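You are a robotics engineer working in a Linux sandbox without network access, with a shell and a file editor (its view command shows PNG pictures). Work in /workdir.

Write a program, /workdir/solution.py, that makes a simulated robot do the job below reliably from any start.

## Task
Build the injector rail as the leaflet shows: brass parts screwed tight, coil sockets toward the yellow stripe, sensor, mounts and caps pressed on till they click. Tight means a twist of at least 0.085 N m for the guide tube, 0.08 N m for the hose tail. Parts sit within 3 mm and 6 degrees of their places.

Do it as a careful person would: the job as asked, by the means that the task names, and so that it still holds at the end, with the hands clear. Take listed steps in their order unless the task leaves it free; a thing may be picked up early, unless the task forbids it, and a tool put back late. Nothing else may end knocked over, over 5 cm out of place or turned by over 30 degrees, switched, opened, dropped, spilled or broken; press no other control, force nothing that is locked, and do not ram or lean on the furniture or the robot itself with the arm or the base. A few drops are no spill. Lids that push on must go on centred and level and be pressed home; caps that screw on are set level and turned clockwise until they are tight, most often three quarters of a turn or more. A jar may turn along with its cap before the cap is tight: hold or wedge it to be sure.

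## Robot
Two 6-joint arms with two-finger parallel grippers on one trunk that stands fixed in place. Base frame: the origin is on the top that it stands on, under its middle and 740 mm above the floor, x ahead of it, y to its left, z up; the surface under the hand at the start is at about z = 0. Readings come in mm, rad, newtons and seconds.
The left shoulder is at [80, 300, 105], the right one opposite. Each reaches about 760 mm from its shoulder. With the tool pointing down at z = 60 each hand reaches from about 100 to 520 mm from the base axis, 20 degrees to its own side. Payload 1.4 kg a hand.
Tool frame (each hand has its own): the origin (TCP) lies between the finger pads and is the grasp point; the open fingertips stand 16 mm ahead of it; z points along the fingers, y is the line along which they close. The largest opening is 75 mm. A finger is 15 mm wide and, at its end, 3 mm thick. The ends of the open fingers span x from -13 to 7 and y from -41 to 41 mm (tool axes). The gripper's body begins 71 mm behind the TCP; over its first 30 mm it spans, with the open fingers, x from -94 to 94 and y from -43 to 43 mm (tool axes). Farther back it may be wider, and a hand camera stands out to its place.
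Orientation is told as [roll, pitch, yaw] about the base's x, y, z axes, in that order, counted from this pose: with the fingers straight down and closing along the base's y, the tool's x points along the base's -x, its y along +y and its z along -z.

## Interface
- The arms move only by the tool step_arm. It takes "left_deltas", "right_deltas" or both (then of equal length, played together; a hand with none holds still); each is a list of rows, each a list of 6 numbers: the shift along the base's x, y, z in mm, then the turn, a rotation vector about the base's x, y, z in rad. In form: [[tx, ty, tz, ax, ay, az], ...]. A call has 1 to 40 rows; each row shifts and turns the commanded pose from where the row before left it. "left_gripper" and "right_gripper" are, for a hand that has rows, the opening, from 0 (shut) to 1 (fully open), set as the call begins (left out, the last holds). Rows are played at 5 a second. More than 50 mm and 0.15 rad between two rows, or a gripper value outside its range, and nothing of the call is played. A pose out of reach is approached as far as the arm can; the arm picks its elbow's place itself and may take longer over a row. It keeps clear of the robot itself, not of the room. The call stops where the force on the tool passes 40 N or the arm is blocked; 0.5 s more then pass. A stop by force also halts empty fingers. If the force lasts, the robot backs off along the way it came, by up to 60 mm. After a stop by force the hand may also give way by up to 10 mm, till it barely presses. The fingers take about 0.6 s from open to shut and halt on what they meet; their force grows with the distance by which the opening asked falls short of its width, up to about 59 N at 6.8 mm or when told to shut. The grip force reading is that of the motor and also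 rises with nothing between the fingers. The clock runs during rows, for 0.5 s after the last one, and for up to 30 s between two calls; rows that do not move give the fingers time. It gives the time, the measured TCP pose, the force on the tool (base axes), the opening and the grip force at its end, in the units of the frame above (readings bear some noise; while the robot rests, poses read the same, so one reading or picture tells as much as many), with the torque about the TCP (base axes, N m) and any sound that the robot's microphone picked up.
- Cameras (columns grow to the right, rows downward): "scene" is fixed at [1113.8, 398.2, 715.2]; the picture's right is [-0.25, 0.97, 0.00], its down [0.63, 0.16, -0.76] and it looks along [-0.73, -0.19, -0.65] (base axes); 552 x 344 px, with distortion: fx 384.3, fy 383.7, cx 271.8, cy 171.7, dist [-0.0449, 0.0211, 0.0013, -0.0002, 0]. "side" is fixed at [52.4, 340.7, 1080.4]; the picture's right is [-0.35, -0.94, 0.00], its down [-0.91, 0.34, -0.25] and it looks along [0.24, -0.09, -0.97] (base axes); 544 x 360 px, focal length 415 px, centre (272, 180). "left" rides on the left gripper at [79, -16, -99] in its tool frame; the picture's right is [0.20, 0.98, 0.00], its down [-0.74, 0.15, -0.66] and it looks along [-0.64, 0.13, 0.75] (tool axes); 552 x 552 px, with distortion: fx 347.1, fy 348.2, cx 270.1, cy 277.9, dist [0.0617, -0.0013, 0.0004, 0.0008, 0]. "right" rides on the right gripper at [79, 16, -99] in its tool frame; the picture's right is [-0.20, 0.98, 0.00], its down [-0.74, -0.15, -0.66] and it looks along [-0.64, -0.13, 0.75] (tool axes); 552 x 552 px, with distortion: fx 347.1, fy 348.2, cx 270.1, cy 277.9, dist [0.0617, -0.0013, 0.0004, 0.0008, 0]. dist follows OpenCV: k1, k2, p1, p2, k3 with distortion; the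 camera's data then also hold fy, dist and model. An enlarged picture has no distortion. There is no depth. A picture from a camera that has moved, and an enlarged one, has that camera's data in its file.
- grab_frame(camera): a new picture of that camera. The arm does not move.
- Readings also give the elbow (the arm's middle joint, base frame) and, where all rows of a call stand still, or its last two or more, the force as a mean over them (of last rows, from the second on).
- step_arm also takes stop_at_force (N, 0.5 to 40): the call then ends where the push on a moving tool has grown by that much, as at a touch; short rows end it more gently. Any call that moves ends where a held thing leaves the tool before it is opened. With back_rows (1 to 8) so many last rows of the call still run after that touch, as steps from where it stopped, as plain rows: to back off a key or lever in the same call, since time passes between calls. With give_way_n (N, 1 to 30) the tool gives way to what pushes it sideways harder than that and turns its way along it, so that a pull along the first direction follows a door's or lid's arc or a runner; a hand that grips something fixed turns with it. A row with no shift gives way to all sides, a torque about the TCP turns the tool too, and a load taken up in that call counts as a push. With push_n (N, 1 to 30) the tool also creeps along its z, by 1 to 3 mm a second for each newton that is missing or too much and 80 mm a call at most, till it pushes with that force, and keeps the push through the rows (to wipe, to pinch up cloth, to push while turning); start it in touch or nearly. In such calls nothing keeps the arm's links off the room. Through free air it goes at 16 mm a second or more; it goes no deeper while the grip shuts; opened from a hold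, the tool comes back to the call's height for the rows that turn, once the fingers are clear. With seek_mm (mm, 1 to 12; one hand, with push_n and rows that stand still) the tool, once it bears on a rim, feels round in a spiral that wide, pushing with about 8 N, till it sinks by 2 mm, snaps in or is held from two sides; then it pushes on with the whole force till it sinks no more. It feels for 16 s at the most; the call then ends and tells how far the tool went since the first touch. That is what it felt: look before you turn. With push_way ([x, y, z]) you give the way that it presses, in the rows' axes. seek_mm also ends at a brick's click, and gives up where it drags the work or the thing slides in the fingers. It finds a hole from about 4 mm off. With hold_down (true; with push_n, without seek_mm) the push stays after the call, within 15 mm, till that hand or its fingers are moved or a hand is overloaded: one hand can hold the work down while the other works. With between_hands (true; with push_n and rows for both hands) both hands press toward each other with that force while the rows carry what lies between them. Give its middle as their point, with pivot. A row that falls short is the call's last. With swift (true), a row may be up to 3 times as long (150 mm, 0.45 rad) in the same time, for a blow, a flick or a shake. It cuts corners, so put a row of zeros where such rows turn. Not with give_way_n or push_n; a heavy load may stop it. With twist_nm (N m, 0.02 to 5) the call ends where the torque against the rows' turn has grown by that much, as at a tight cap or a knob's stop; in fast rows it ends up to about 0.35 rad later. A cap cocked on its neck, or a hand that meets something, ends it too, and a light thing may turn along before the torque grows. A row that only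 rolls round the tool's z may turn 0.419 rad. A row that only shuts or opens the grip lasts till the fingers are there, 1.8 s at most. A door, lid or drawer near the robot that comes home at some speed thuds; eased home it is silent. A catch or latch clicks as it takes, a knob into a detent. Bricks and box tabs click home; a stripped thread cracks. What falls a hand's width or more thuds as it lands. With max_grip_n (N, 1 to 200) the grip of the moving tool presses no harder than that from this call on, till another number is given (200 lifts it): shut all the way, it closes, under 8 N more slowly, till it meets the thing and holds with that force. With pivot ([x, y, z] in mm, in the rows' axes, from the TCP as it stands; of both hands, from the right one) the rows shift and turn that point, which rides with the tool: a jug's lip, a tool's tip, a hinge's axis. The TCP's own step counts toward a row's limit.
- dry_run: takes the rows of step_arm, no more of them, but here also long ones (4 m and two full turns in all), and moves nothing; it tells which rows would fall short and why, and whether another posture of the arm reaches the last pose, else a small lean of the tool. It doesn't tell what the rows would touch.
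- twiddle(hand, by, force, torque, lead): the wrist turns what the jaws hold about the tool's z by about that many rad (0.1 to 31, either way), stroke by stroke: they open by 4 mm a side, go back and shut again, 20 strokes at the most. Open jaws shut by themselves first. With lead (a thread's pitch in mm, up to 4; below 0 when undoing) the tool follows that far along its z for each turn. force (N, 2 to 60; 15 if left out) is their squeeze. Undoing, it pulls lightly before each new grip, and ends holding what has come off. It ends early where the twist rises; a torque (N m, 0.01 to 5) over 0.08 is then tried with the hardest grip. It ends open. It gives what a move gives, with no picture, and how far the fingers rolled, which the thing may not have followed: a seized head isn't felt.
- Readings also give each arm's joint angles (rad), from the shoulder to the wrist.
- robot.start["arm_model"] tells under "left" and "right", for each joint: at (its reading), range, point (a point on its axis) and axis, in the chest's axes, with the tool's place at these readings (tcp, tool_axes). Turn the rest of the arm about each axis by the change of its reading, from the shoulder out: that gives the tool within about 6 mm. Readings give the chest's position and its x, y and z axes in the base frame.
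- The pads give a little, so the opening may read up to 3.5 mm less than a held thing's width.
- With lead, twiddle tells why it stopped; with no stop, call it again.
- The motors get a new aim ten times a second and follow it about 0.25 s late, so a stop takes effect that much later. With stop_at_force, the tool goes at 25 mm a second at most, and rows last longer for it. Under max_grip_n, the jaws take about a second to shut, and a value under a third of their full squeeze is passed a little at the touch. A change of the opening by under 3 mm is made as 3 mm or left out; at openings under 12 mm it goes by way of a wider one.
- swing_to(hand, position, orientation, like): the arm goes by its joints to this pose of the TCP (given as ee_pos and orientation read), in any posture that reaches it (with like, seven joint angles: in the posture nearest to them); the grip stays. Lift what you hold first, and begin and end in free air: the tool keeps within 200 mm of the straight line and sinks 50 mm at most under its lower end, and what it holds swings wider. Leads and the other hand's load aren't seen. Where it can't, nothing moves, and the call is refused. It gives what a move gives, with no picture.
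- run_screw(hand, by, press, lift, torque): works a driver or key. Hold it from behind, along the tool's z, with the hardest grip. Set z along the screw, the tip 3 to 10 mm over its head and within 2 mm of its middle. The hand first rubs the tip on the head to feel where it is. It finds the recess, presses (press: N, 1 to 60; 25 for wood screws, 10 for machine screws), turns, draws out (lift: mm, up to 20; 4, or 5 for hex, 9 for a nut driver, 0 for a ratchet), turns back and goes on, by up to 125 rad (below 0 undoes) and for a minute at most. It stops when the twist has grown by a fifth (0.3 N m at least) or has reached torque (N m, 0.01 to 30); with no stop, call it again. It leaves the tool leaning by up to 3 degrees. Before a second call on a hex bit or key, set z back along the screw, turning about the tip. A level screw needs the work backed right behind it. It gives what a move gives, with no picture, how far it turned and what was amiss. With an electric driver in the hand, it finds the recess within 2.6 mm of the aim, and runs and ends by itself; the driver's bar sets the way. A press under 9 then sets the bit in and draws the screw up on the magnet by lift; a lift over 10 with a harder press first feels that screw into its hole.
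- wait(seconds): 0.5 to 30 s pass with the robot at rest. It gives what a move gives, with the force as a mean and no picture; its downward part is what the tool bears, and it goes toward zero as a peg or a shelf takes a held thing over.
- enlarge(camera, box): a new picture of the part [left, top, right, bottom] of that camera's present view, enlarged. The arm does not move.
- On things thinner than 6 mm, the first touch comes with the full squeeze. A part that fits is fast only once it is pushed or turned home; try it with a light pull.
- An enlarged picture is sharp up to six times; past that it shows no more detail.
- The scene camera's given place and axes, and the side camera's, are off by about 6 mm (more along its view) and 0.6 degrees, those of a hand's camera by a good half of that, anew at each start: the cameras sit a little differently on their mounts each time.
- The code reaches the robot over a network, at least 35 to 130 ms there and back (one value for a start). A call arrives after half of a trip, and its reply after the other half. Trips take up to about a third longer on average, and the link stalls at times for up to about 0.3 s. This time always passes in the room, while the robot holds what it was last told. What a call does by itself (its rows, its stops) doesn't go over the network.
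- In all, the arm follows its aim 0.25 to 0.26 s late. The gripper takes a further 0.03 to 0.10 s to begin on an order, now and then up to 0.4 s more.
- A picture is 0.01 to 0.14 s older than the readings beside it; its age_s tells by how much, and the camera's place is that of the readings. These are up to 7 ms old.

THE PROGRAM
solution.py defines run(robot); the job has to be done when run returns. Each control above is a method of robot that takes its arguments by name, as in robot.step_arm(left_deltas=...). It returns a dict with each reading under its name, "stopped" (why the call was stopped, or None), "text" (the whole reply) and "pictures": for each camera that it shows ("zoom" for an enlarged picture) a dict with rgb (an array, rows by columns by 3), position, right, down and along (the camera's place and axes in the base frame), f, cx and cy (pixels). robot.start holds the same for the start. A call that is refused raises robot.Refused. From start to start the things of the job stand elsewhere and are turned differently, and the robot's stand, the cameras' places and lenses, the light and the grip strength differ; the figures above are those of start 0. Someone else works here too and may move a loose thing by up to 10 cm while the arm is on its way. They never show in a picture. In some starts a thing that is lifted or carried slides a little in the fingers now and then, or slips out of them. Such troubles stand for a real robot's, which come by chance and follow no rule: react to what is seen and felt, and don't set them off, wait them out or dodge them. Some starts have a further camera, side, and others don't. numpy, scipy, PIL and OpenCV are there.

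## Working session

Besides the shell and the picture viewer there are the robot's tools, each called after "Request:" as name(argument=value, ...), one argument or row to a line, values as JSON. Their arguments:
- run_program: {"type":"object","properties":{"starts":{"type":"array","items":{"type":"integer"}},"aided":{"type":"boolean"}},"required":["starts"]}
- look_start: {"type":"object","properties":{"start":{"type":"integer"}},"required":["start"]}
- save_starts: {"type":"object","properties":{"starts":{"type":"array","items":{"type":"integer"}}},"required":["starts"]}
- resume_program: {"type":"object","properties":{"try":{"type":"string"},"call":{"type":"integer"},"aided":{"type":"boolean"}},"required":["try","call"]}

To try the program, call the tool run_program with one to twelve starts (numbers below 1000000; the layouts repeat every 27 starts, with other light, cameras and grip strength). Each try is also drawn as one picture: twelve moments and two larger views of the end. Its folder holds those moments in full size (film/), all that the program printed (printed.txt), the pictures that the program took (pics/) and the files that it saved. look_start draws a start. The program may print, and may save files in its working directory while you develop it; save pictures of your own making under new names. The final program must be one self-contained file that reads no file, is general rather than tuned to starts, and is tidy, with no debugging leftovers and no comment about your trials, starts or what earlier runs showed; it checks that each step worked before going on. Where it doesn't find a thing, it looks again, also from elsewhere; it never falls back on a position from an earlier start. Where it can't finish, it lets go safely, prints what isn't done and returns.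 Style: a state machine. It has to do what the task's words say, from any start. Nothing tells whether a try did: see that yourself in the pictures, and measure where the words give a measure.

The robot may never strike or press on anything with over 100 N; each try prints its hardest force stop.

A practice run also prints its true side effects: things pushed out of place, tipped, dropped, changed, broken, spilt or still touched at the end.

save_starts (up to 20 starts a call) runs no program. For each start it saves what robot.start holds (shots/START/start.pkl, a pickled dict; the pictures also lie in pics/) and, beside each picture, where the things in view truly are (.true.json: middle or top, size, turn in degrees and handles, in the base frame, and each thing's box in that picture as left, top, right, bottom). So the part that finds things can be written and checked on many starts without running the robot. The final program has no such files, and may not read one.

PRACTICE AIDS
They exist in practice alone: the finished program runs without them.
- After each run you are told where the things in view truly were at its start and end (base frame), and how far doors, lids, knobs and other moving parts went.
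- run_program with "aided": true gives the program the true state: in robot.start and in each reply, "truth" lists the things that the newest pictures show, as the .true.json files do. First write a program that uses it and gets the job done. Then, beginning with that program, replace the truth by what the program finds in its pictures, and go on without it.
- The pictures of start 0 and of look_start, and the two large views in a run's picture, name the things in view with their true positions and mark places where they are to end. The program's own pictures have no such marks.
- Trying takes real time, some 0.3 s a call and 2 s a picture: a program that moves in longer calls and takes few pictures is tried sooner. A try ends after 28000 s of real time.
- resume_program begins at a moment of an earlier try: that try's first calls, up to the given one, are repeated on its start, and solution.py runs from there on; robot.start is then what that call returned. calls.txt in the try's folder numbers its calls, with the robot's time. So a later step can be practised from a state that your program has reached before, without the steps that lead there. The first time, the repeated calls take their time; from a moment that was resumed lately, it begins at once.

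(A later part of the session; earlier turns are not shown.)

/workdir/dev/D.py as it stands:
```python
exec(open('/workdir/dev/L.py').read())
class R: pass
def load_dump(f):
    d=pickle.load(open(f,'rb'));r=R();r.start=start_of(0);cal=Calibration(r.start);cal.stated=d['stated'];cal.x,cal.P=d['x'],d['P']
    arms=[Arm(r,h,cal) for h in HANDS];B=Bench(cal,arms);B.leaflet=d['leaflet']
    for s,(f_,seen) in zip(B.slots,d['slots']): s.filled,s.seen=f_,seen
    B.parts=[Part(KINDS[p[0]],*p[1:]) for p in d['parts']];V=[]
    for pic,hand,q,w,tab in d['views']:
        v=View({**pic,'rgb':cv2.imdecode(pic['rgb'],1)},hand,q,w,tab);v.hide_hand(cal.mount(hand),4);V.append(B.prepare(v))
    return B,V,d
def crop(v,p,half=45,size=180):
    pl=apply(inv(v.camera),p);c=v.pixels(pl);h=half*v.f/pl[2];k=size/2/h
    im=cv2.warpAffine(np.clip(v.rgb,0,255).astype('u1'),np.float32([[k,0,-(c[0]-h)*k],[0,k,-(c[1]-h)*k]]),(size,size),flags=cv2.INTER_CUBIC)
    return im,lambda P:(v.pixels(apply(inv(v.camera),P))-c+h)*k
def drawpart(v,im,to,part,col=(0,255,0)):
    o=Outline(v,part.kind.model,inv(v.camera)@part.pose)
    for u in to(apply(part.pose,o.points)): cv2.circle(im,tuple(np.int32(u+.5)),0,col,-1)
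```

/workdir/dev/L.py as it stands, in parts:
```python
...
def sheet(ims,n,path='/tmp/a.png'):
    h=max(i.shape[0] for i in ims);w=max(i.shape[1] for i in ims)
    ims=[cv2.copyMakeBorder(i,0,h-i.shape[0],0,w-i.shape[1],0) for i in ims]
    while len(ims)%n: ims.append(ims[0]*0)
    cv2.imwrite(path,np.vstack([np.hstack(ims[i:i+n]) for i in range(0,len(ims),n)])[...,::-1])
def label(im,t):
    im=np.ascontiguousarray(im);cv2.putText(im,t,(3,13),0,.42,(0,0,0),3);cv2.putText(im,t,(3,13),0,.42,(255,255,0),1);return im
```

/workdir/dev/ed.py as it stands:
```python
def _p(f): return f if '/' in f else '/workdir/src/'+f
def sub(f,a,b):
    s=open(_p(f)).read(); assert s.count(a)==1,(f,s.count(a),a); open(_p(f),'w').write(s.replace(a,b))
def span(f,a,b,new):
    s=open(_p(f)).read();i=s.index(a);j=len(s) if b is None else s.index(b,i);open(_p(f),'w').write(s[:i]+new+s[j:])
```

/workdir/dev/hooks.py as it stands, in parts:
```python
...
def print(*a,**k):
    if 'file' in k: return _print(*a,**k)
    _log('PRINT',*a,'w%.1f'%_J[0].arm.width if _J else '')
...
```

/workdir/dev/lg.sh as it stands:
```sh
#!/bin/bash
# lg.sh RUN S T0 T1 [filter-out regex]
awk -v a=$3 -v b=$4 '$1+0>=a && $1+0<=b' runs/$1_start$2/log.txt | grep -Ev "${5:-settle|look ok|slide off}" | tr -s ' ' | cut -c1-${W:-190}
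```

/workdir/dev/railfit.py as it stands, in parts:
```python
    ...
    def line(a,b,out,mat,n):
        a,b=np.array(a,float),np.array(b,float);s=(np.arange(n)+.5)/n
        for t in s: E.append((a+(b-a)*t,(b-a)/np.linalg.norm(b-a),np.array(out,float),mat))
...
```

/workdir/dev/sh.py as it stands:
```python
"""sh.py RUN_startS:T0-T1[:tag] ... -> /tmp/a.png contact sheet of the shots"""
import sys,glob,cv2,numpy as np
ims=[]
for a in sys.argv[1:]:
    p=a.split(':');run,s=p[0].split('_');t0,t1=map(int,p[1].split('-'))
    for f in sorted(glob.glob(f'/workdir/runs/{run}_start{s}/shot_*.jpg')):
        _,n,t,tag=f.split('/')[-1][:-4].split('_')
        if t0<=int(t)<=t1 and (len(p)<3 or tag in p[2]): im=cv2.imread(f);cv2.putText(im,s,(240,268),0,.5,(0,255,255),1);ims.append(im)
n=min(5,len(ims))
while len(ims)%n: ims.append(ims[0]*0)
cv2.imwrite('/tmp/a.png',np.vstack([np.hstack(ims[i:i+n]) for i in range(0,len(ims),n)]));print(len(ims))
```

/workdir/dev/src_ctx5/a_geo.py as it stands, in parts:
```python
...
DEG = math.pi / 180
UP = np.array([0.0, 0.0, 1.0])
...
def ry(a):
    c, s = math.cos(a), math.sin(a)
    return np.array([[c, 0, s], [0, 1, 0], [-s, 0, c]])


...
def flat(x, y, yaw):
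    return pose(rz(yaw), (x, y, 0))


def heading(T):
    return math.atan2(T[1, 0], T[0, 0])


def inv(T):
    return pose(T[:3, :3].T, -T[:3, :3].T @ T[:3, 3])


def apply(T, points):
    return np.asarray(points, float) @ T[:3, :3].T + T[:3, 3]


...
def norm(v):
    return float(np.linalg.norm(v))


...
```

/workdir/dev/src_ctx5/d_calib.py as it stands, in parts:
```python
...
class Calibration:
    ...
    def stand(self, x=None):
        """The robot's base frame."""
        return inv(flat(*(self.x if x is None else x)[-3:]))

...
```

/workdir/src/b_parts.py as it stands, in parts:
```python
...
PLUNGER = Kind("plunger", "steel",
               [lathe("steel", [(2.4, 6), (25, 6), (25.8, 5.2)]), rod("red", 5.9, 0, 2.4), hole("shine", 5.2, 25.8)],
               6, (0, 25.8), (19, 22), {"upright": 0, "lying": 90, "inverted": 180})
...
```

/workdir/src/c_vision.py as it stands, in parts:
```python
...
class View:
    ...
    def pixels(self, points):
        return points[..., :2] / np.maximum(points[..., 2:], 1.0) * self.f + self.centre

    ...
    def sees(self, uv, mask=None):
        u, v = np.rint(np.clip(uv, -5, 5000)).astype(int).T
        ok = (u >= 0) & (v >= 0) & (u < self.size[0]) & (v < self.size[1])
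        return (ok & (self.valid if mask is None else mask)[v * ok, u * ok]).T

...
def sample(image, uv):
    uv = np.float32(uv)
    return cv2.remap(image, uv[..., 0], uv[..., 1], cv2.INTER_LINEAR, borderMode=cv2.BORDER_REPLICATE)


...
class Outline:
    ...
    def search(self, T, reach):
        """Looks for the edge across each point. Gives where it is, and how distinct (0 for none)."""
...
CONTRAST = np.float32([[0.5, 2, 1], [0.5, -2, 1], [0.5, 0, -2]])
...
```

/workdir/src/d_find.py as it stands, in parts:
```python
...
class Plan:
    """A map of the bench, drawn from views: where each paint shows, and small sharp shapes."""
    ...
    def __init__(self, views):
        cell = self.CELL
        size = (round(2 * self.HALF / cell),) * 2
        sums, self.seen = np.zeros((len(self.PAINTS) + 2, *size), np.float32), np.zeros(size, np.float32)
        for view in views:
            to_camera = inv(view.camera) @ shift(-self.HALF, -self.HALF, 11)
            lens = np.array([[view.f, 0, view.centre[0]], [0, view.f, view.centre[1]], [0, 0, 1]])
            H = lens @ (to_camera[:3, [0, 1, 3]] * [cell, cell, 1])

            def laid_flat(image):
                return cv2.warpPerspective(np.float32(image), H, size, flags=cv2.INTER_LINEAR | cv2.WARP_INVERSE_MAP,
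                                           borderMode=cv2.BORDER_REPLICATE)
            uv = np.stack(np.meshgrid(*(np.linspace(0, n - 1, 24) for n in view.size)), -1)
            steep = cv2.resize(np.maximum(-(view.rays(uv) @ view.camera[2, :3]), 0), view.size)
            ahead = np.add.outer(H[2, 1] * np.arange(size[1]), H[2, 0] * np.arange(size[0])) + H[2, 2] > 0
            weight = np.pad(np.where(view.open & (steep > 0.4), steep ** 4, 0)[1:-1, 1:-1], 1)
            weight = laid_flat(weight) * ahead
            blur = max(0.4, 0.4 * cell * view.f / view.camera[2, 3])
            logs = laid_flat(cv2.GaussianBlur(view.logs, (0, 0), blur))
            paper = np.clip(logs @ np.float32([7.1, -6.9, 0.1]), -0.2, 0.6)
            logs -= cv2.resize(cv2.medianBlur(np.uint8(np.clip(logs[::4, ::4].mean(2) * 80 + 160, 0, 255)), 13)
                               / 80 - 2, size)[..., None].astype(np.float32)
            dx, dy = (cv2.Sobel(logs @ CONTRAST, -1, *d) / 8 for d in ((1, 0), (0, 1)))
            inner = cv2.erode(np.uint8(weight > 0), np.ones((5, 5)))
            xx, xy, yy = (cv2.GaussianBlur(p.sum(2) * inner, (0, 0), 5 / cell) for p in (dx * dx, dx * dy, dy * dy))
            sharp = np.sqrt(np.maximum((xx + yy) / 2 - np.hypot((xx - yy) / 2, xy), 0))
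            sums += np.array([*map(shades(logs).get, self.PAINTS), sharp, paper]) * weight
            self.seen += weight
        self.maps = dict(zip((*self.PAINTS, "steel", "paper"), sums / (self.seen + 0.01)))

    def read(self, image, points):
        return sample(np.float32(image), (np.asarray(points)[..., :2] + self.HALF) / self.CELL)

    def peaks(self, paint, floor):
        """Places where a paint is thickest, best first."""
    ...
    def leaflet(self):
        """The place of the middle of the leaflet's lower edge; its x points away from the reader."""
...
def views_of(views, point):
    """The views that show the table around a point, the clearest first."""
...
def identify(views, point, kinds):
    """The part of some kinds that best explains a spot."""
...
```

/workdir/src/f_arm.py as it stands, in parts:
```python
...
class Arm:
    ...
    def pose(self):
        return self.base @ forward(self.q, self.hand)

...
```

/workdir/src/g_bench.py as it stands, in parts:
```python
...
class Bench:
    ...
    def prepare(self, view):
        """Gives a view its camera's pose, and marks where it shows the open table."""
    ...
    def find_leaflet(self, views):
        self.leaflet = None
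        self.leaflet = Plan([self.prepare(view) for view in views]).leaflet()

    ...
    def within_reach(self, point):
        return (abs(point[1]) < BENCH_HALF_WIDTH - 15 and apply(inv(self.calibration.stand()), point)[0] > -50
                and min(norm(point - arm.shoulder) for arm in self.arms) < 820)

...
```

View /tmp/a.png

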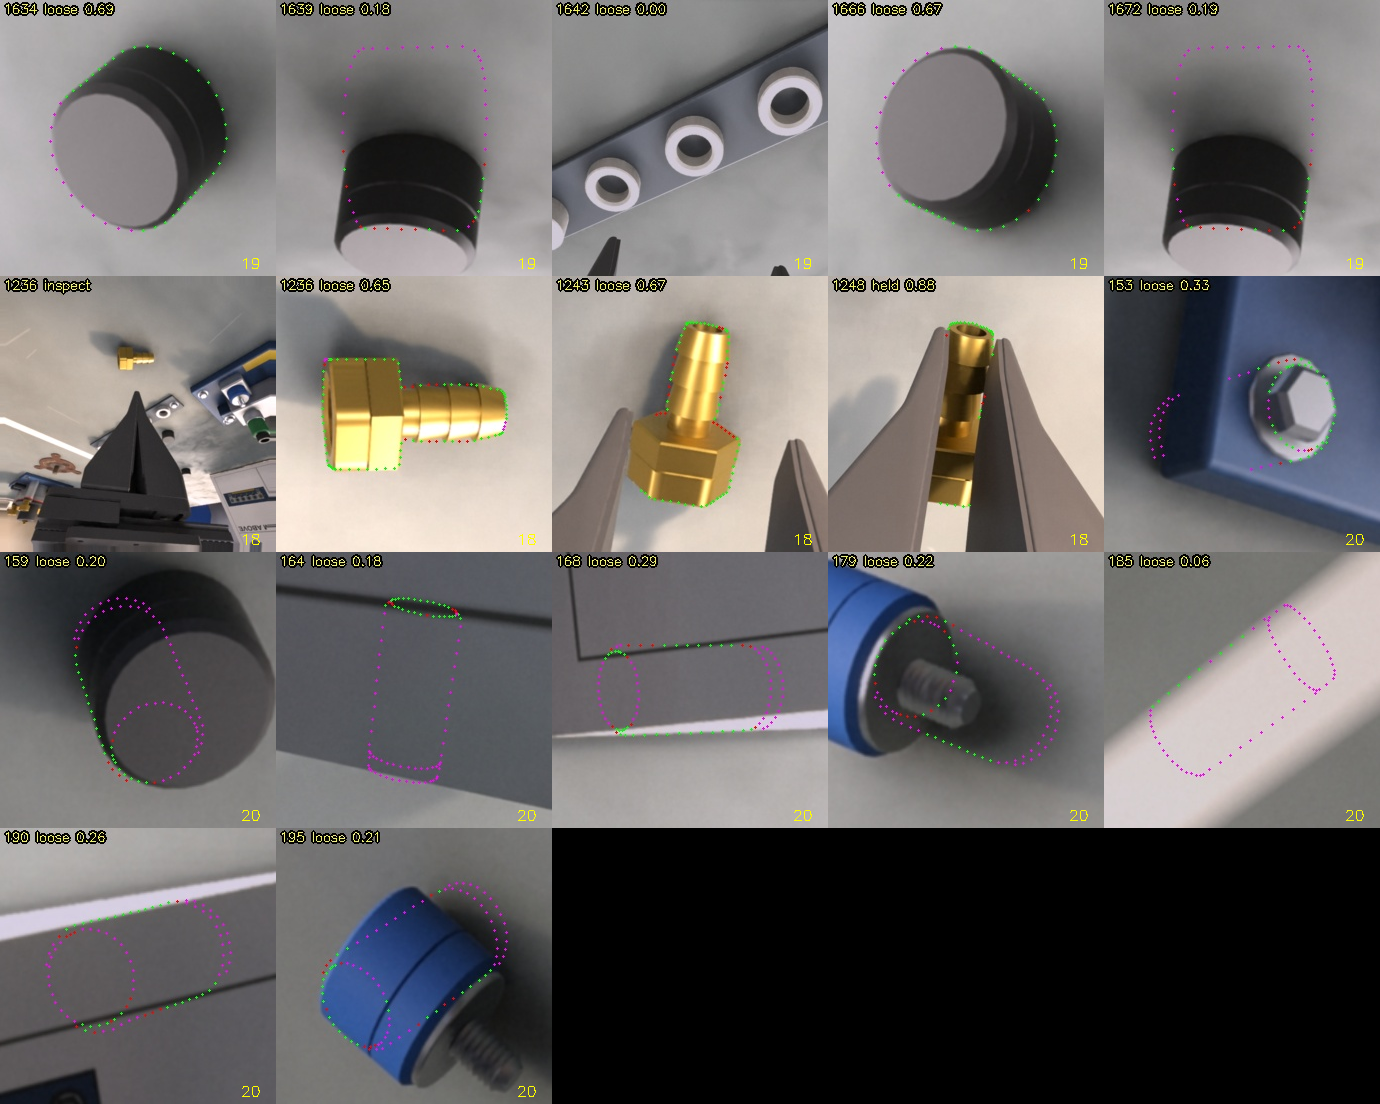

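```bash
cd /workdir && ls runs/021_start20 | grep '^d_0[012]' | tr '\n' ' '; cat > /tmp/t4.py <<'EOF'
exec(open('/workdir/dev/D.py').read())
B,V,d=load_dump(glob.glob('runs/021_start20/d_0052_update*')[0])
p=apply(B.calibration.stand(),(441,437,0));p[2]=0;print(p,B.leaflet[:3,3],heading(B.leaflet)/DEG)
P=Plan(V);pk=P.peaks('steel',.012);pk=[x for x in pk if B.within_reach(np.array([*x,0]))]
print(len(pk),[(i,x,P.read(P.maps['steel'],x[None,None])) for i,x in enumerate(pk) if norm(x-p[:2])<25])
r=identify(V,p,[PLUNGER]);print(r.stance,r.centre,r.score)
ims=[crop(v,p+10*UP,50,200)[0] for v in views_of(V,p)[:6]]
m=np.uint8(np.clip(P.maps['steel']*4000,0,255));m=cv2.cvtColor(m,cv2.COLOR_GRAY2RGB);cv2.circle(m,tuple(np.int32((p[:2]+540)/2)),14,(255,0,0),1)
for x in pk[:40]: cv2.circle(m,tuple(np.int32((x+540)/2)),3,(0,255,0),1)
sheet(ims,3,'/tmp/b.png');sheet([m,cv2.imread('/tmp/b.png')[...,::-1].copy()],2)
EOF
OMP_NUM_THREADS=1 timeout 560 python3 /tmp/t4.py; dev/lg.sh 021 20 140 168; dev/lg.sh 021 20 195 240 | grep -v RECOVER | uniq -f1 | tail -22
```

```text
d_0052_update17.pkl d_0066_loose.pkl d_0066_update1.pkl d_0071_loose.pkl d_0091_seated.pkl d_0095_loose.pkl d_0095_update1.pkl d_0100_loose.pkl d_0117_seated.pkl d_0120_loose.pkl d_0120_update1.pkl d_0126_loose.pkl d_0144_seated.pkl d_0147_loose.pkl d_0147_update1.pkl d_0153_loose.pkl d_0153_update1.pkl d_0159_loose.pkl d_0159_update1.pkl d_0164_loose.pkl d_0164_update1.pkl d_0168_loose.pkl d_0168_update1.pkl d_0179_loose.pkl d_0179_update1.pkl d_0185_loose.pkl d_0185_update1.pkl d_0190_loose.pkl d_0190_update1.pkl d_0195_loose.pkl d_0195_update1.pkl d_0201_loose.pkl d_0201_update1.pkl d_0206_loose.pkl d_0206_update1.pkl d_0226_loose.pkl d_0226_update1.pkl d_0233_loose.pkl d_0242_loose.pkl d_0242_update1.pkl d_0256_loose.pkl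 d_0279_loose.pkl d_0298_seated.pkl [113.8   50.63   0.  ] [296.  88.   0.] 0.0
150 [(40, array([112.,  50.]), array([[0.08]], dtype=float32))]
upright [115.54  47.9   12.93] 0.6049195315179631
 141.0 #100 step_arm {'push_n': 3} F [2.8 0.8 1.9] M [ 0. 10. -1.] w 10.4 tcp [335.4 407.3 69.4] | 
 141.0 foot [ 1.4 0.5 -2.4] ax [-0.6 -0.1]
 141.0 LET_GO #100 
 144.4 CHECK #103 plunger 21
 144.4 seated plunger p[-0. 0.1 0.2] ax[-0. 0.4 57.3] yaw 0.9 sup 0.74 len 36 plunger z[38.0, 64.0] yaw-175.0 tilt0
 144.4 FIND #105 plunger 63
 147.6 loose plunger upright [ -56.4 -180.9 12.9] sup 0.30 None
 147.6 FIND #108 plunger 63
 153.7 loose plunger lying [ -63. -138.3 6. ] sup 0.33 None
 153.7 FIND #111 plunger 63
 159.4 look no rail
 159.4 loose plunger upright [ 97.1 -138.1 12.9] sup 0.20 None
 159.4 FIND #114 plunger 63
 164.7 look no rail
 164.7 loose plunger upright [ 336.3 -178.2 12.9] sup 0.18 None
 164.7 FIND #117 plunger 63
 216.6 PRINT Trouble: no place to look from w75.2
 217.5 FIND #146 plunger 63
 217.5 PRINT Trouble: no place to look from w75.2
 218.4 FIND #147 plunger 63
 218.4 PRINT Trouble: no place to look from w75.2
 219.2 FIND #148 plunger 63
 219.2 PRINT Trouble: no place to look from w75.2
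 220.2 FIND #149 plunger 63
 220.2 PRINT Trouble: no place to look from w75.2
 221.1 FIND #150 plunger 63
 221.1 PRINT Trouble: no place to look from w75.2
 221.9 FIND #151 plunger 63
 221.9 SEARCH #151 
 221.9 PRINT Trouble: too many attempts at the plunger w75.2
 222.7 FIND #152 guide tube -63
 226.8 loose guide tube lying [-67. 44. 10.3] sup 0.94 lying d[-0.4 0.4 -0.5] z-0.5 dyaw 3
 226.8 PLAN #155 
 226.8 plan guide tube lying [-67.4 44.4 9.8] score 0.94 left cost 44.3 tilt 108 open 36 -> ('lying', array([-140. , 140. , 10.3]))
 226.8 APPROACH #155 
 233.8 loose guide tube lying [-67.4 44.4 9.8] sup 0.85 lying d[ 1. -1.3 -0.4] z-0.9 dyaw -0
 233.8 PICK #158 
 237.4 PRINT Trouble: the guide tube is not held as it should be w0.0
```

View /tmp/a.png

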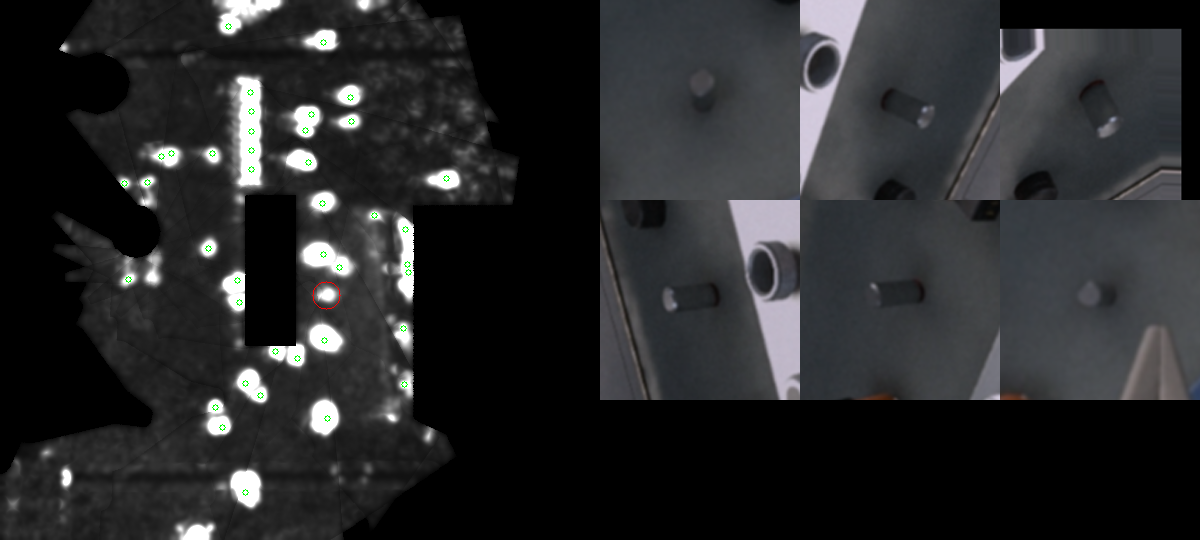

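```bash
cd /workdir && cat > /tmp/t5.py <<'EOF'
exec(open('/workdir/dev/D.py').read())
ims=[]
for f in sorted(glob.glob('runs/0[12][19]_start*/d_00*_update1[0-9].pkl')):
    B,V,d=load_dump(f)
    if not ims: print({t['name'] for t in d['truth']})
    P=Plan(V);s=f.split('/')[1][9:]
    print(s,None if B.leaflet is None else (int(B.leaflet[0,3]),int(B.leaflet[1,3]),round(heading(B.leaflet)/DEG)),end='; ')
    if s in('20','19','15','5'):
        m=np.uint8(np.clip((P.maps['paper']+.2)*300,0,255));m=cv2.cvtColor(m,cv2.COLOR_GRAY2RGB)
        a,b=np.int32((apply(B.leaflet,[(0,-215,0),(0,215,0)])[:,:2]+540)/2);cv2.line(m,tuple(a),tuple(b),(255,0,0),1);ims.append(label(m[60:480,230:],s))
sheet(ims,4)
EOF
OMP_NUM_THREADS=1 timeout 560 python3 /tmp/t5.py
```

```text
{'injector coil', 'coil cap', 'plunger', 'guide tube'}
0 (248, 64, -6); {'injector coil', 'coil cap', 'plunger', 'guide tube'}
1 (248, 8, -8); {'injector coil', 'coil cap', 'plunger', 'guide tube'}
10 (256, 56, -8); {'injector coil', 'coil cap', 'plunger', 'guide tube'}
11 (252, 48, -8); {'injector coil', 'coil cap', 'plunger', 'guide tube'}
12 (200, 16, 0); {'guide tube', 'injector coil', 'coil cap', 'plunger', 'hose tail'}
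13 (248, 32, 4); {'injector coil', 'coil cap', 'plunger', 'guide tube'}
14 (236, 24, 2); {'injector coil', 'coil cap', 'plunger', 'guide tube'}
5 (256, -72, 14); 6 (208, 32, 2); 7 (244, -88, 0); 8 (248, -16, 4); 9 (264, -32, -10); 15 (232, -48, 4); 16 (240, -56, -2); 17 (232, 72, 2); 18 (236, -64, 0); 19 (240, 0, 6); 20 (296, 88, 0); 21 (260, -80, 14); 22 (244, 96, -2); 23 (228, -8, 2); 24 (240, -32, 6); 25 (232, -64, -4); 26 (252, -48, -4); 
```

View /tmp/a.png

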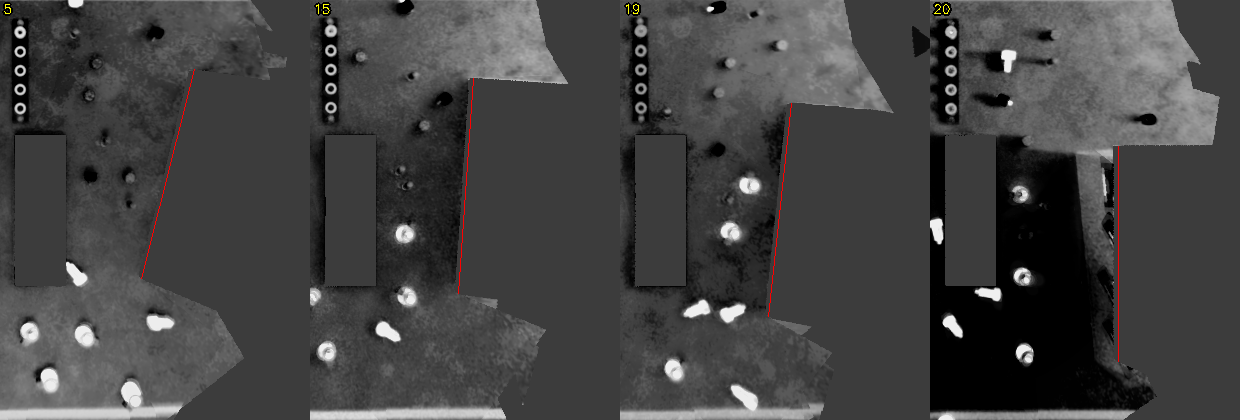

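```bash
cd /workdir && cat > /tmp/e.py <<'EOF'
exec(open('dev/ed.py').read())
sub('d_find.py','np.float32([7.1, -6.9, 0.1]), -0.2, 0.6)','np.float32([7.1, -6.9, 0.1]), -1.0, 1.0)')
EOF
python3 /tmp/e.py; cat > dev/leaf2.py <<'EOF'
exec(open('/workdir/dev/D.py').read())
ims=[]
for f in sorted(sum([glob.glob('runs/%s_start*/d_00*_update1[0-9].pkl'%r) for r in sys.argv[1:]],[])):
    B,V,d=load_dump(f);old=B.leaflet;B.leaflet=None
    P=Plan([B.prepare(v) for v in V]);s=f.split('/')[1][9:];bp=P.best_place;R=[]
    P.best_place=lambda *a:(R.append(bp(*a)),R[-1])[1]
    L=P.leaflet()
    print(s,None if L is None else (int(L[0,3]),int(L[1,3]),round(heading(L)/DEG)),'%.2f'%R[0][0],end='; ')
    m=np.uint8(np.clip((P.maps['paper']+.6)*170,0,255));m=cv2.cvtColor(m,cv2.COLOR_GRAY2RGB)
    if L is not None: a,b=np.int32((apply(L,[(0,-215,0),(0,215,0)])[:,:2]+540)/2);cv2.line(m,tuple(a),tuple(b),(255,0,0),1)
    ims.append(label(m[100:440,345:460],s))
sheet(ims,12)
EOF
OMP_NUM_THREADS=1 timeout 560 python3 dev/leaf2.py 019 021
```

```text
0 (248, 64, -8) 0.39; Traceback (most recent call last):
  File "/workdir/dev/leaf2.py", line 4, in <module>
    B,V,d=load_dump(f);old=B.leaflet;B.leaflet=None
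          ~~~~~~~~~^^^
  File "<string>", line 4, in load_dump
TypeError: 'list' object is not callable
```

```bash
cd /workdir && sed -i 's/R=\[\]/RR=[]/; s/(R.append(bp(\*a)),R\[-1\])/(RR.append(bp(*a)),RR[-1])/; s/%R\[0\]\[0\]/%RR[0][0]/' dev/leaf2.py && OMP_NUM_THREADS=1 timeout 560 python3 dev/leaf2.py 019 021
```

```text
0 (248, 64, -8) 0.39; 1 (248, 16, -8) 0.25; 10 (256, 48, -6) 0.40; 11 (252, 48, -8) 0.40; 12 (200, 16, 0) 0.40; 13 (248, 32, 4) 0.40; 14 (228, 24, 0) 0.27; 5 (256, -72, 14) 0.40; 6 (208, 32, 2) 0.39; 7 (244, -88, 0) 0.40; 8 (248, -16, 4) 0.34; 9 (260, -40, -8) 0.40; 15 (232, -48, 4) 0.38; 16 (236, -56, -2) 0.40; 17 (232, 72, 2) 0.40; 18 (240, -72, -2) 0.34; 19 (244, 0, 6) 0.39; 20 (232, 88, -4) 0.30; 21 (260, -80, 14) 0.40; 22 (248, 96, -4) 0.40; 23 (228, -8, 2) 0.37; 24 (240, -32, 6) 0.35; 25 (236, -64, -4) 0.39; 26 (252, -48, -4) 0.39; 
```

View /tmp/a.png

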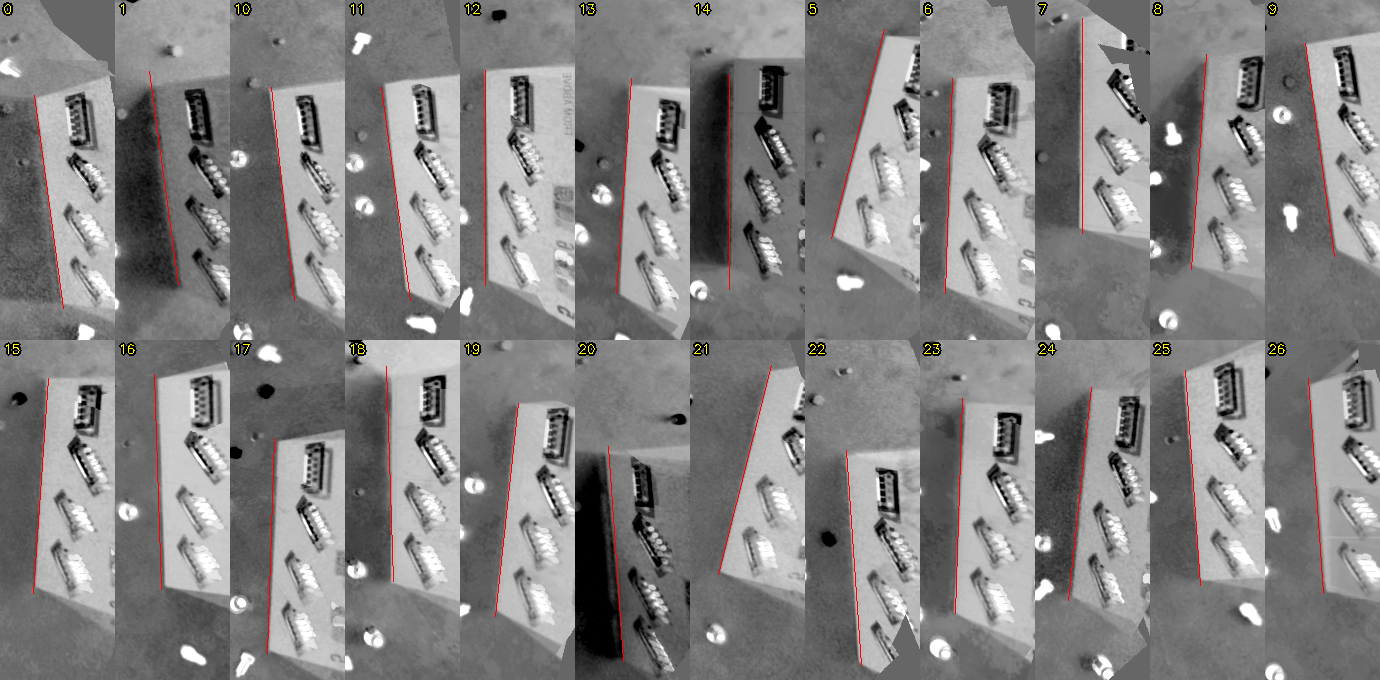

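```bash
cd /workdir && cat > /tmp/lf.py <<'EOF'
def leaflet_fit(views, place):
    """How sharply some views show the lower edge and the sides of a leaflet in some place."""
    T, total = place @ pose(ry(LEAFLET_LEAN)), 0.0
    edges = [((0, y, z), (0, y, z + 60)) for y in (-LW, LW) for z in (5, 65, 125)]
    edges += [((0, y, 2), (0, y + 100, 2)) for y in (-200, -100, 0, 100)]
    points = apply(T, np.array([np.linspace(*edge, 12) for edge in edges]))
    for view in views:
        near = apply(inv(view.camera), points)
        uv = view.pixels(near)
        across = (uv[:, -1:] - uv[:, :1])[..., ::-1] * [1, -1]
        across *= 3 / (np.linalg.norm(across, axis=2, keepdims=True) + 1e-9)
        step = (sample(view.logs, uv + across) - sample(view.logs, uv - across)) @ CONTRAST
        shown = view.sees(uv) & (near[..., 2] > 50)
        total += np.minimum(np.linalg.norm(np.median(step * shown[..., None], axis=1), axis=1), 0.25).sum()
    return total
LEAFLET_LEAN=27*DEG;LW=215
EOF
cat > /tmp/t6.py <<'EOF'
exec(open('/workdir/dev/D.py').read());exec(open('/tmp/lf.py').read())
ims=[]
for s in ('019_start1','019_start14','021_start18','019_start12','021_start20','019_start5'):
    B,V,d=load_dump(glob.glob('runs/%s/d_00*_update1[0-9].pkl'%s)[0]);B.find_leaflet(V);L=B.leaflet;t0=time.time()
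    best=max((leaflet_fit(V,L@flat(x,y,a*DEG)),x,y,a) for x in range(-12,13,4) for y in range(-40,41,4) for a in (-2,0,2))
    L2=L@flat(best[1],best[2],best[3]*DEG);r=[]
    for LW in (205,210,215,220):
        for ll in (23,25,27,29,31):
            LEAFLET_LEAN=ll*DEG;r+=[(round(leaflet_fit(V,L2@flat(x,y,0)),1),LW,ll,x,y) for x in(-4,0,4) for y in (-6,-3,0,3,6)]
    LW,LEAFLET_LEAN=215,27*DEG
    print(s,'%.1f'%leaflet_fit(V,L),np.array(best),max(r),'%.0fs'%(time.time()-t0))
    for side in(-1,1):
        p=apply(L2,(20,215*side,30));vs=[v for v in V if v.sees(v.pixels(apply(inv(v.camera),p))[None])[0]]
        if not vs: continue
        v=min(vs,key=lambda v:norm(v.pixels(apply(inv(v.camera),p))-[276,180]));im,to=crop(v,p,110,220)
        for LL,c in((L,(255,0,0)),(L2,(0,255,0))):
            for u in to(apply(LL@pose(ry(27*DEG)),[(0,215*side,z) for z in range(0,200,12)]+[(0,y,0) for y in range(-215,215,12)])): cv2.circle(im,tuple(np.int32(u)),1,c,-1)
        ims.append(label(im,s))
sheet(ims,6)
EOF
OMP_NUM_THREADS=1 timeout 560 python3 /tmp/t6.py
```

```text
019_start1 5.7 [ 9.86  8.   32.    0.  ] (np.float32(10.6), 210, 31, 4, -6) 1s
019_start14 6.3 [  9.06   4.   -36.     2.  ] (np.float32(11.0), 210, 31, 4, -3) 2s
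021_start18 8.4 [10.71  4.    4.    2.  ] (np.float32(12.3), 210, 31, 0, 6) 1s
019_start12 10.2 [12.24  8.    0.   -2.  ] (np.float32(14.5), 210, 27, 0, -3) 1s
021_start20 8.2 [11.17  0.   12.   -2.  ] (np.float32(11.5), 210, 27, 0, -3) 1s
019_start5 9.7 [12. 12.  0.  0.] (np.float32(14.1), 210, 31, -4, 6) 1s
```

View /tmp/a.png

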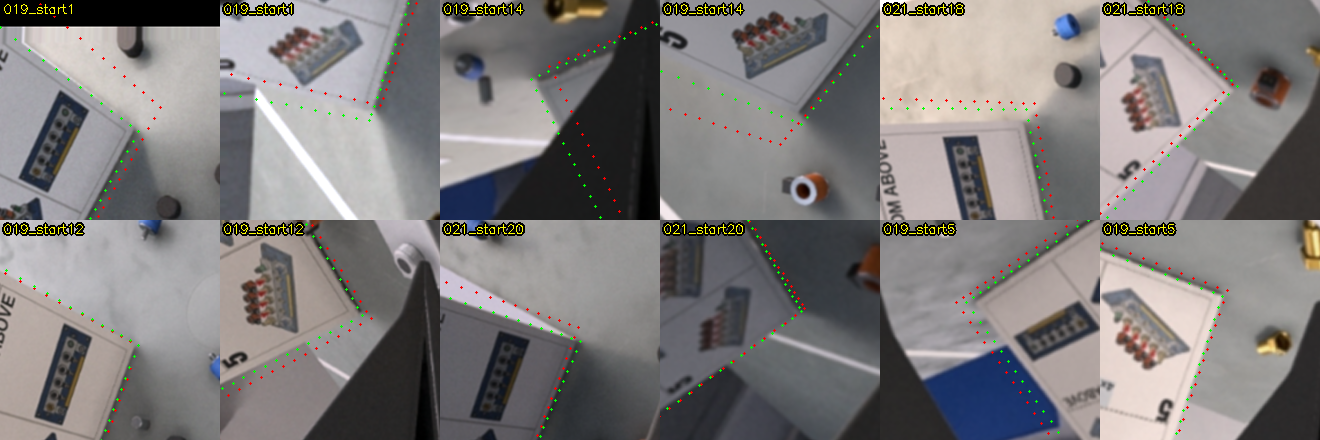

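```bash
cd /workdir && dev/lg.sh 021 21 995 1075 | grep -v "push_n" | cut -c1-170; grep -h "not held\|badly\|not in its" runs/021_start20/log.txt | cut -c1-90; OMP_NUM_THREADS=1 python3 dev/sh.py 021_21:1000-1030
```

```text
 999.7 held ['0.72', '0.69'] w18.9 was p[-0.5 0.5 22.2] ax[ 0.4 0.2 -57.3] now p[-0.6 0.4 22.1] ax[ 0.6 0.5 -57.3]
1003.8 held ['0.76', '0.76'] w18.9 was p[-0.6 0.4 22.1] ax[ 0.6 0.5 -57.3] now p[-0.6 0.3 22.1] ax[ 0.6 0.6 -57.3]
1007.1 foot [-0.1 -0.5 10.6] ax [0.1 0. ]
1007.1 INSERT #554 
1011.0 foot [-1.3 0.5 4.6] ax [0.2 0. ]
1011.0 LET_GO #556 
1014.3 CHECK #559 mount -104
1014.3 seated mount NONE sup 0.07 len 46
1016.2 seated mount NONE sup 0.07 len 45
1019.8 seated mount NONE sup 0.06 len 40
1019.8 PRINT Trouble: the mount is not in its place w26.9
1019.8 RECOVER #564 
1022.4 FIND #566 mount -104
1026.3 look no rail
1026.3 loose mount lying [ 52. -377.1 10. ] sup 0.77 lying d[0.3 1.1 0.9] z0.9 dyaw 9
1026.3 PLAN #569 
1026.3 plan mount lying [ 52.3 -376. 10.9] score 0.77 left cost 16.0 tilt -42 open 38 -> ('upright', array([-200. , -280. , 12.5]))
1026.3 APPROACH #569 
1031.1 loose mount lying [ 52.3 -376. 10.9] sup 0.88 lying d[2.1 0.9 3. ] z3.8 dyaw -1
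1031.1 PICK #571 
1039.0 held ['0.91', '0.90'] w18.9 was p[-10. 0. 19.4] ax[ 38.2 -0. -42.7] now p[-10.9 0.1 18.5] ax[ 38.9 -0.1 -42.1]
1039.0 amend cost 4.5 tilt -43 -> ('upright', array([-200. , -280. , 12.5]))
1039.0 SET_DOWN #580 
1044.9 held ['0.89', '0.90'] w18.9 was p[-10.9 0.1 18.5] ax[ 38.9 -0.1 -42.1] now p[-11. 0.1 18.6] ax[ 39.1 0.1 -41.9]
1051.5 PLAN #588 
1051.5 plan mount upright [-200. -280. 12.5] score 1.00 left cost 2.5 tilt -0 open 38 -> slot
1051.5 APPROACH #588 
1056.3 loose mount upright [-200. -280. 12.5] sup 0.93 upright d[ 1. -1.5 1.3] z1.3 dyaw 82
1056.3 PICK #591 
1061.8 held ['0.77', '0.77'] w18.6 was p[-0.8 0. 22.8] ax[ 0.1 -0. -57.3] now p[-1.8 0.4 22.4] ax[ 0.6 -0. -57.3]
1061.8 amend cost 1.3 tilt -1 -> slot
1061.8 ALIGN #597 
1066.2 held ['0.70', '0.70'] w18.6 was p[-1.8 0.4 22.4] ax[ 0.6 -0. -57.3] now p[-1.9 0.3 22.2] ax[ 0.5 0.1 -57.3]
1070.2 foot [ 0.2 0.4 11.1] ax [0. 0.1]
1070.2 INSERT #605 
1074.1 foot [ 1.7 -0.8 -1.6] ax [-0.3 0.4]
1074.1 LET_GO #607 
 237.4 PRINT Trouble: the guide tube is not held as it should be w0.0
1036.8 PRINT Trouble: the hose tail is not held as it should be w26.0
10
```

View /tmp/a.png

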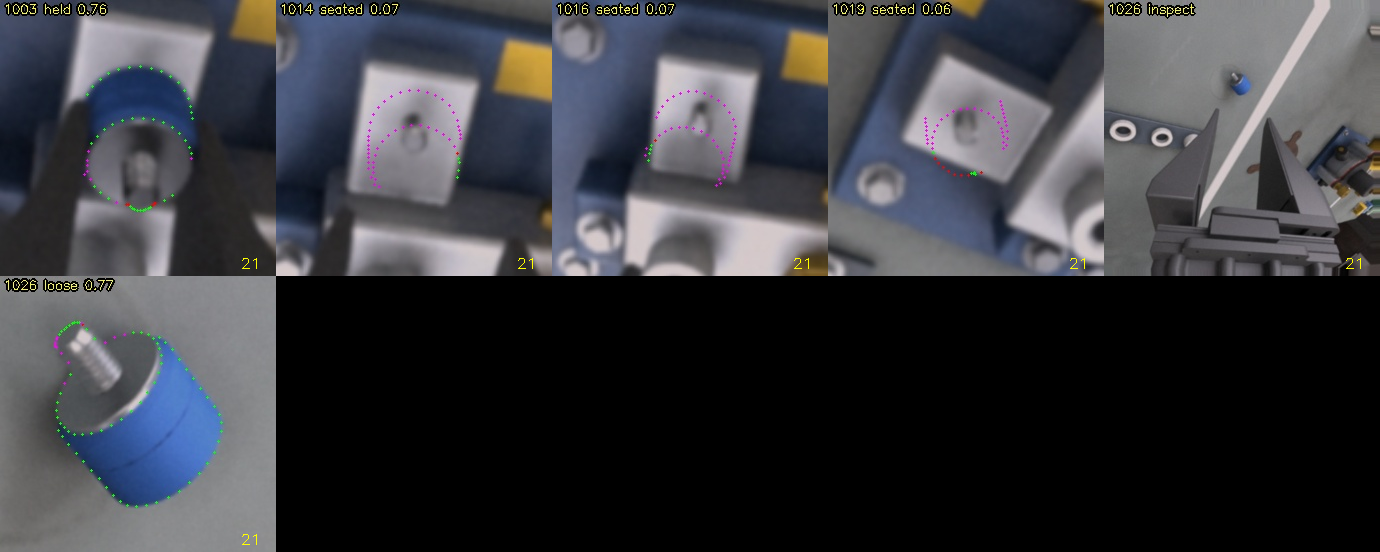

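```bash
cd /workdir && cat > dev/ins.py <<'EOF'
import sys,glob,re,numpy as np,collections
D=collections.defaultdict(list)
for f in sorted(sum([glob.glob('/workdir/runs/%s_start*/log.txt'%r) for r in sys.argv[1:]],[])):
    L=open(f).read().split('\n')
    for i,l in enumerate(L):
        if 'INSERT' in l:
            j=next(j for j in range(i,len(L)) if ' foot ' in L[j] or 'RECOVER' in L[j])
            if 'foot' not in L[j]: continue
            v=[float(x) for x in re.search(r'\[(.*?)\]',L[j])[1].split()];seek=any('seek' in x for x in L[i:j])
            k=next(re.search(r'FIND #\d+ (.*) -?\d+$',L[m])[1] for m in range(i,0,-1) if 'FIND' in L[m])
            D[k].append((v[2],seek,'ALIGN' in L[j+1],f.split('/')[3]+':'+l.split()[0],v[0],v[1]))
for k,v in D.items():
    z=np.array([x[0] for x in v]);print(k,len(v),'z',np.percentile(z,[0,10,50,90,100]).round(1),'xy',np.mean([x[4:] for x in v],0).round(1),np.std([x[4:] for x in v],0).round(1),'seeks',sum(x[1] for x in v),'again',sum(x[2] for x in v),[(x[3],x[0]) for x in v if x[1] or x[0]>np.median(z)+2.8][:8])
EOF
python3 dev/ins.py 019 021; dev/lg.sh 021 21 1007 1011
```

```text
plunger 95 z [-3.1 -2.2 -1.4 -0.5  4.6] xy [0.9 0. ] [0.6 0.6] seeks 5 again 0 [('019_start1:154.0', -2.2), ('019_start10:135.5', -1.5), ('019_start11:133.9', 4.6), ('021_start25:111.5', -2.4), ('021_start25:155.6', -1.5)]
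guide tube 85 z [1.7 2.4 3.4 4.2 7.7] xy [0.5 0.2] [0.5 0.5] seeks 0 again 0 [('019_start14:459.9', 6.5), ('021_start15:785.2', 7.7), ('021_start25:511.2', 7.6), ('021_start26:249.6', 6.4)]
mount 49 z [-2.  -1.5 -0.8  3.5  4.6] xy [1.3 0.3] [0.5 0.5] seeks 1 again 0 [('019_start0:1285.4', 4.3), ('019_start7:1131.8', 4.3), ('019_start8:1132.4', 3.7), ('021_start16:1036.8', -1.0), ('021_start17:1050.5', 4.5), ('021_start21:1007.1', 4.6), ('021_start26:1085.6', 3.5)]
sensor 22 z [-2.7 -1.5 -0.8  1.   4.4] xy [0.4 0.4] [0.7 0.6] seeks 0 again 0 [('019_start0:1471.1', 4.4)]
hose tail 19 z [2.  3.2 4.3 5.  5.4] xy [-0.   0.1] [0.5 0.4] seeks 0 again 0 []
coil 97 z [-3.1 -2.4 -1.5 39.8 41.9] xy [1.9 0.7] [1.3 2.3] seeks 16 again 16 [('019_start1:1683.5', 40.9), ('019_start1:1718.1', 39.9), ('019_start1:1751.9', 37.2), ('019_start1:1784.8', 40.7), ('019_start1:1819.4', 40.8), ('019_start1:1856.1', 39.0), ('019_start1:1889.8', 39.2), ('019_start1:1923.7', 41.9)]
cap 80 z [-2.  -1.1 -0.4  0.2  4.6] xy [1.2 0. ] [0.4 0.6] seeks 2 again 0 [('019_start11:1754.1', -0.3), ('021_start17:1723.0', 4.6), ('021_start24:1575.0', -1.8)]
1007.1 foot [-0.1 -0.5 10.6] ax [0.1 0. ]
1007.1 INSERT #554 
1009.0 #555 step_arm {'push_n': 3} F [ 1.6 -0.3 4.2] M [10. -7. -2.] w 18.9 tcp [312.4 126.4 55.3] | 
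1011.0 #556 step_arm {'push_n': 3} F [ 3. -1.4 3.6] M [6. 6. 2.] w 18.9 tcp [312.4 126.4 55.3] | 
1011.0 foot [-1.3 0.5 4.6] ax [0.2 0. ]
1011.0 LET_GO #556 
```

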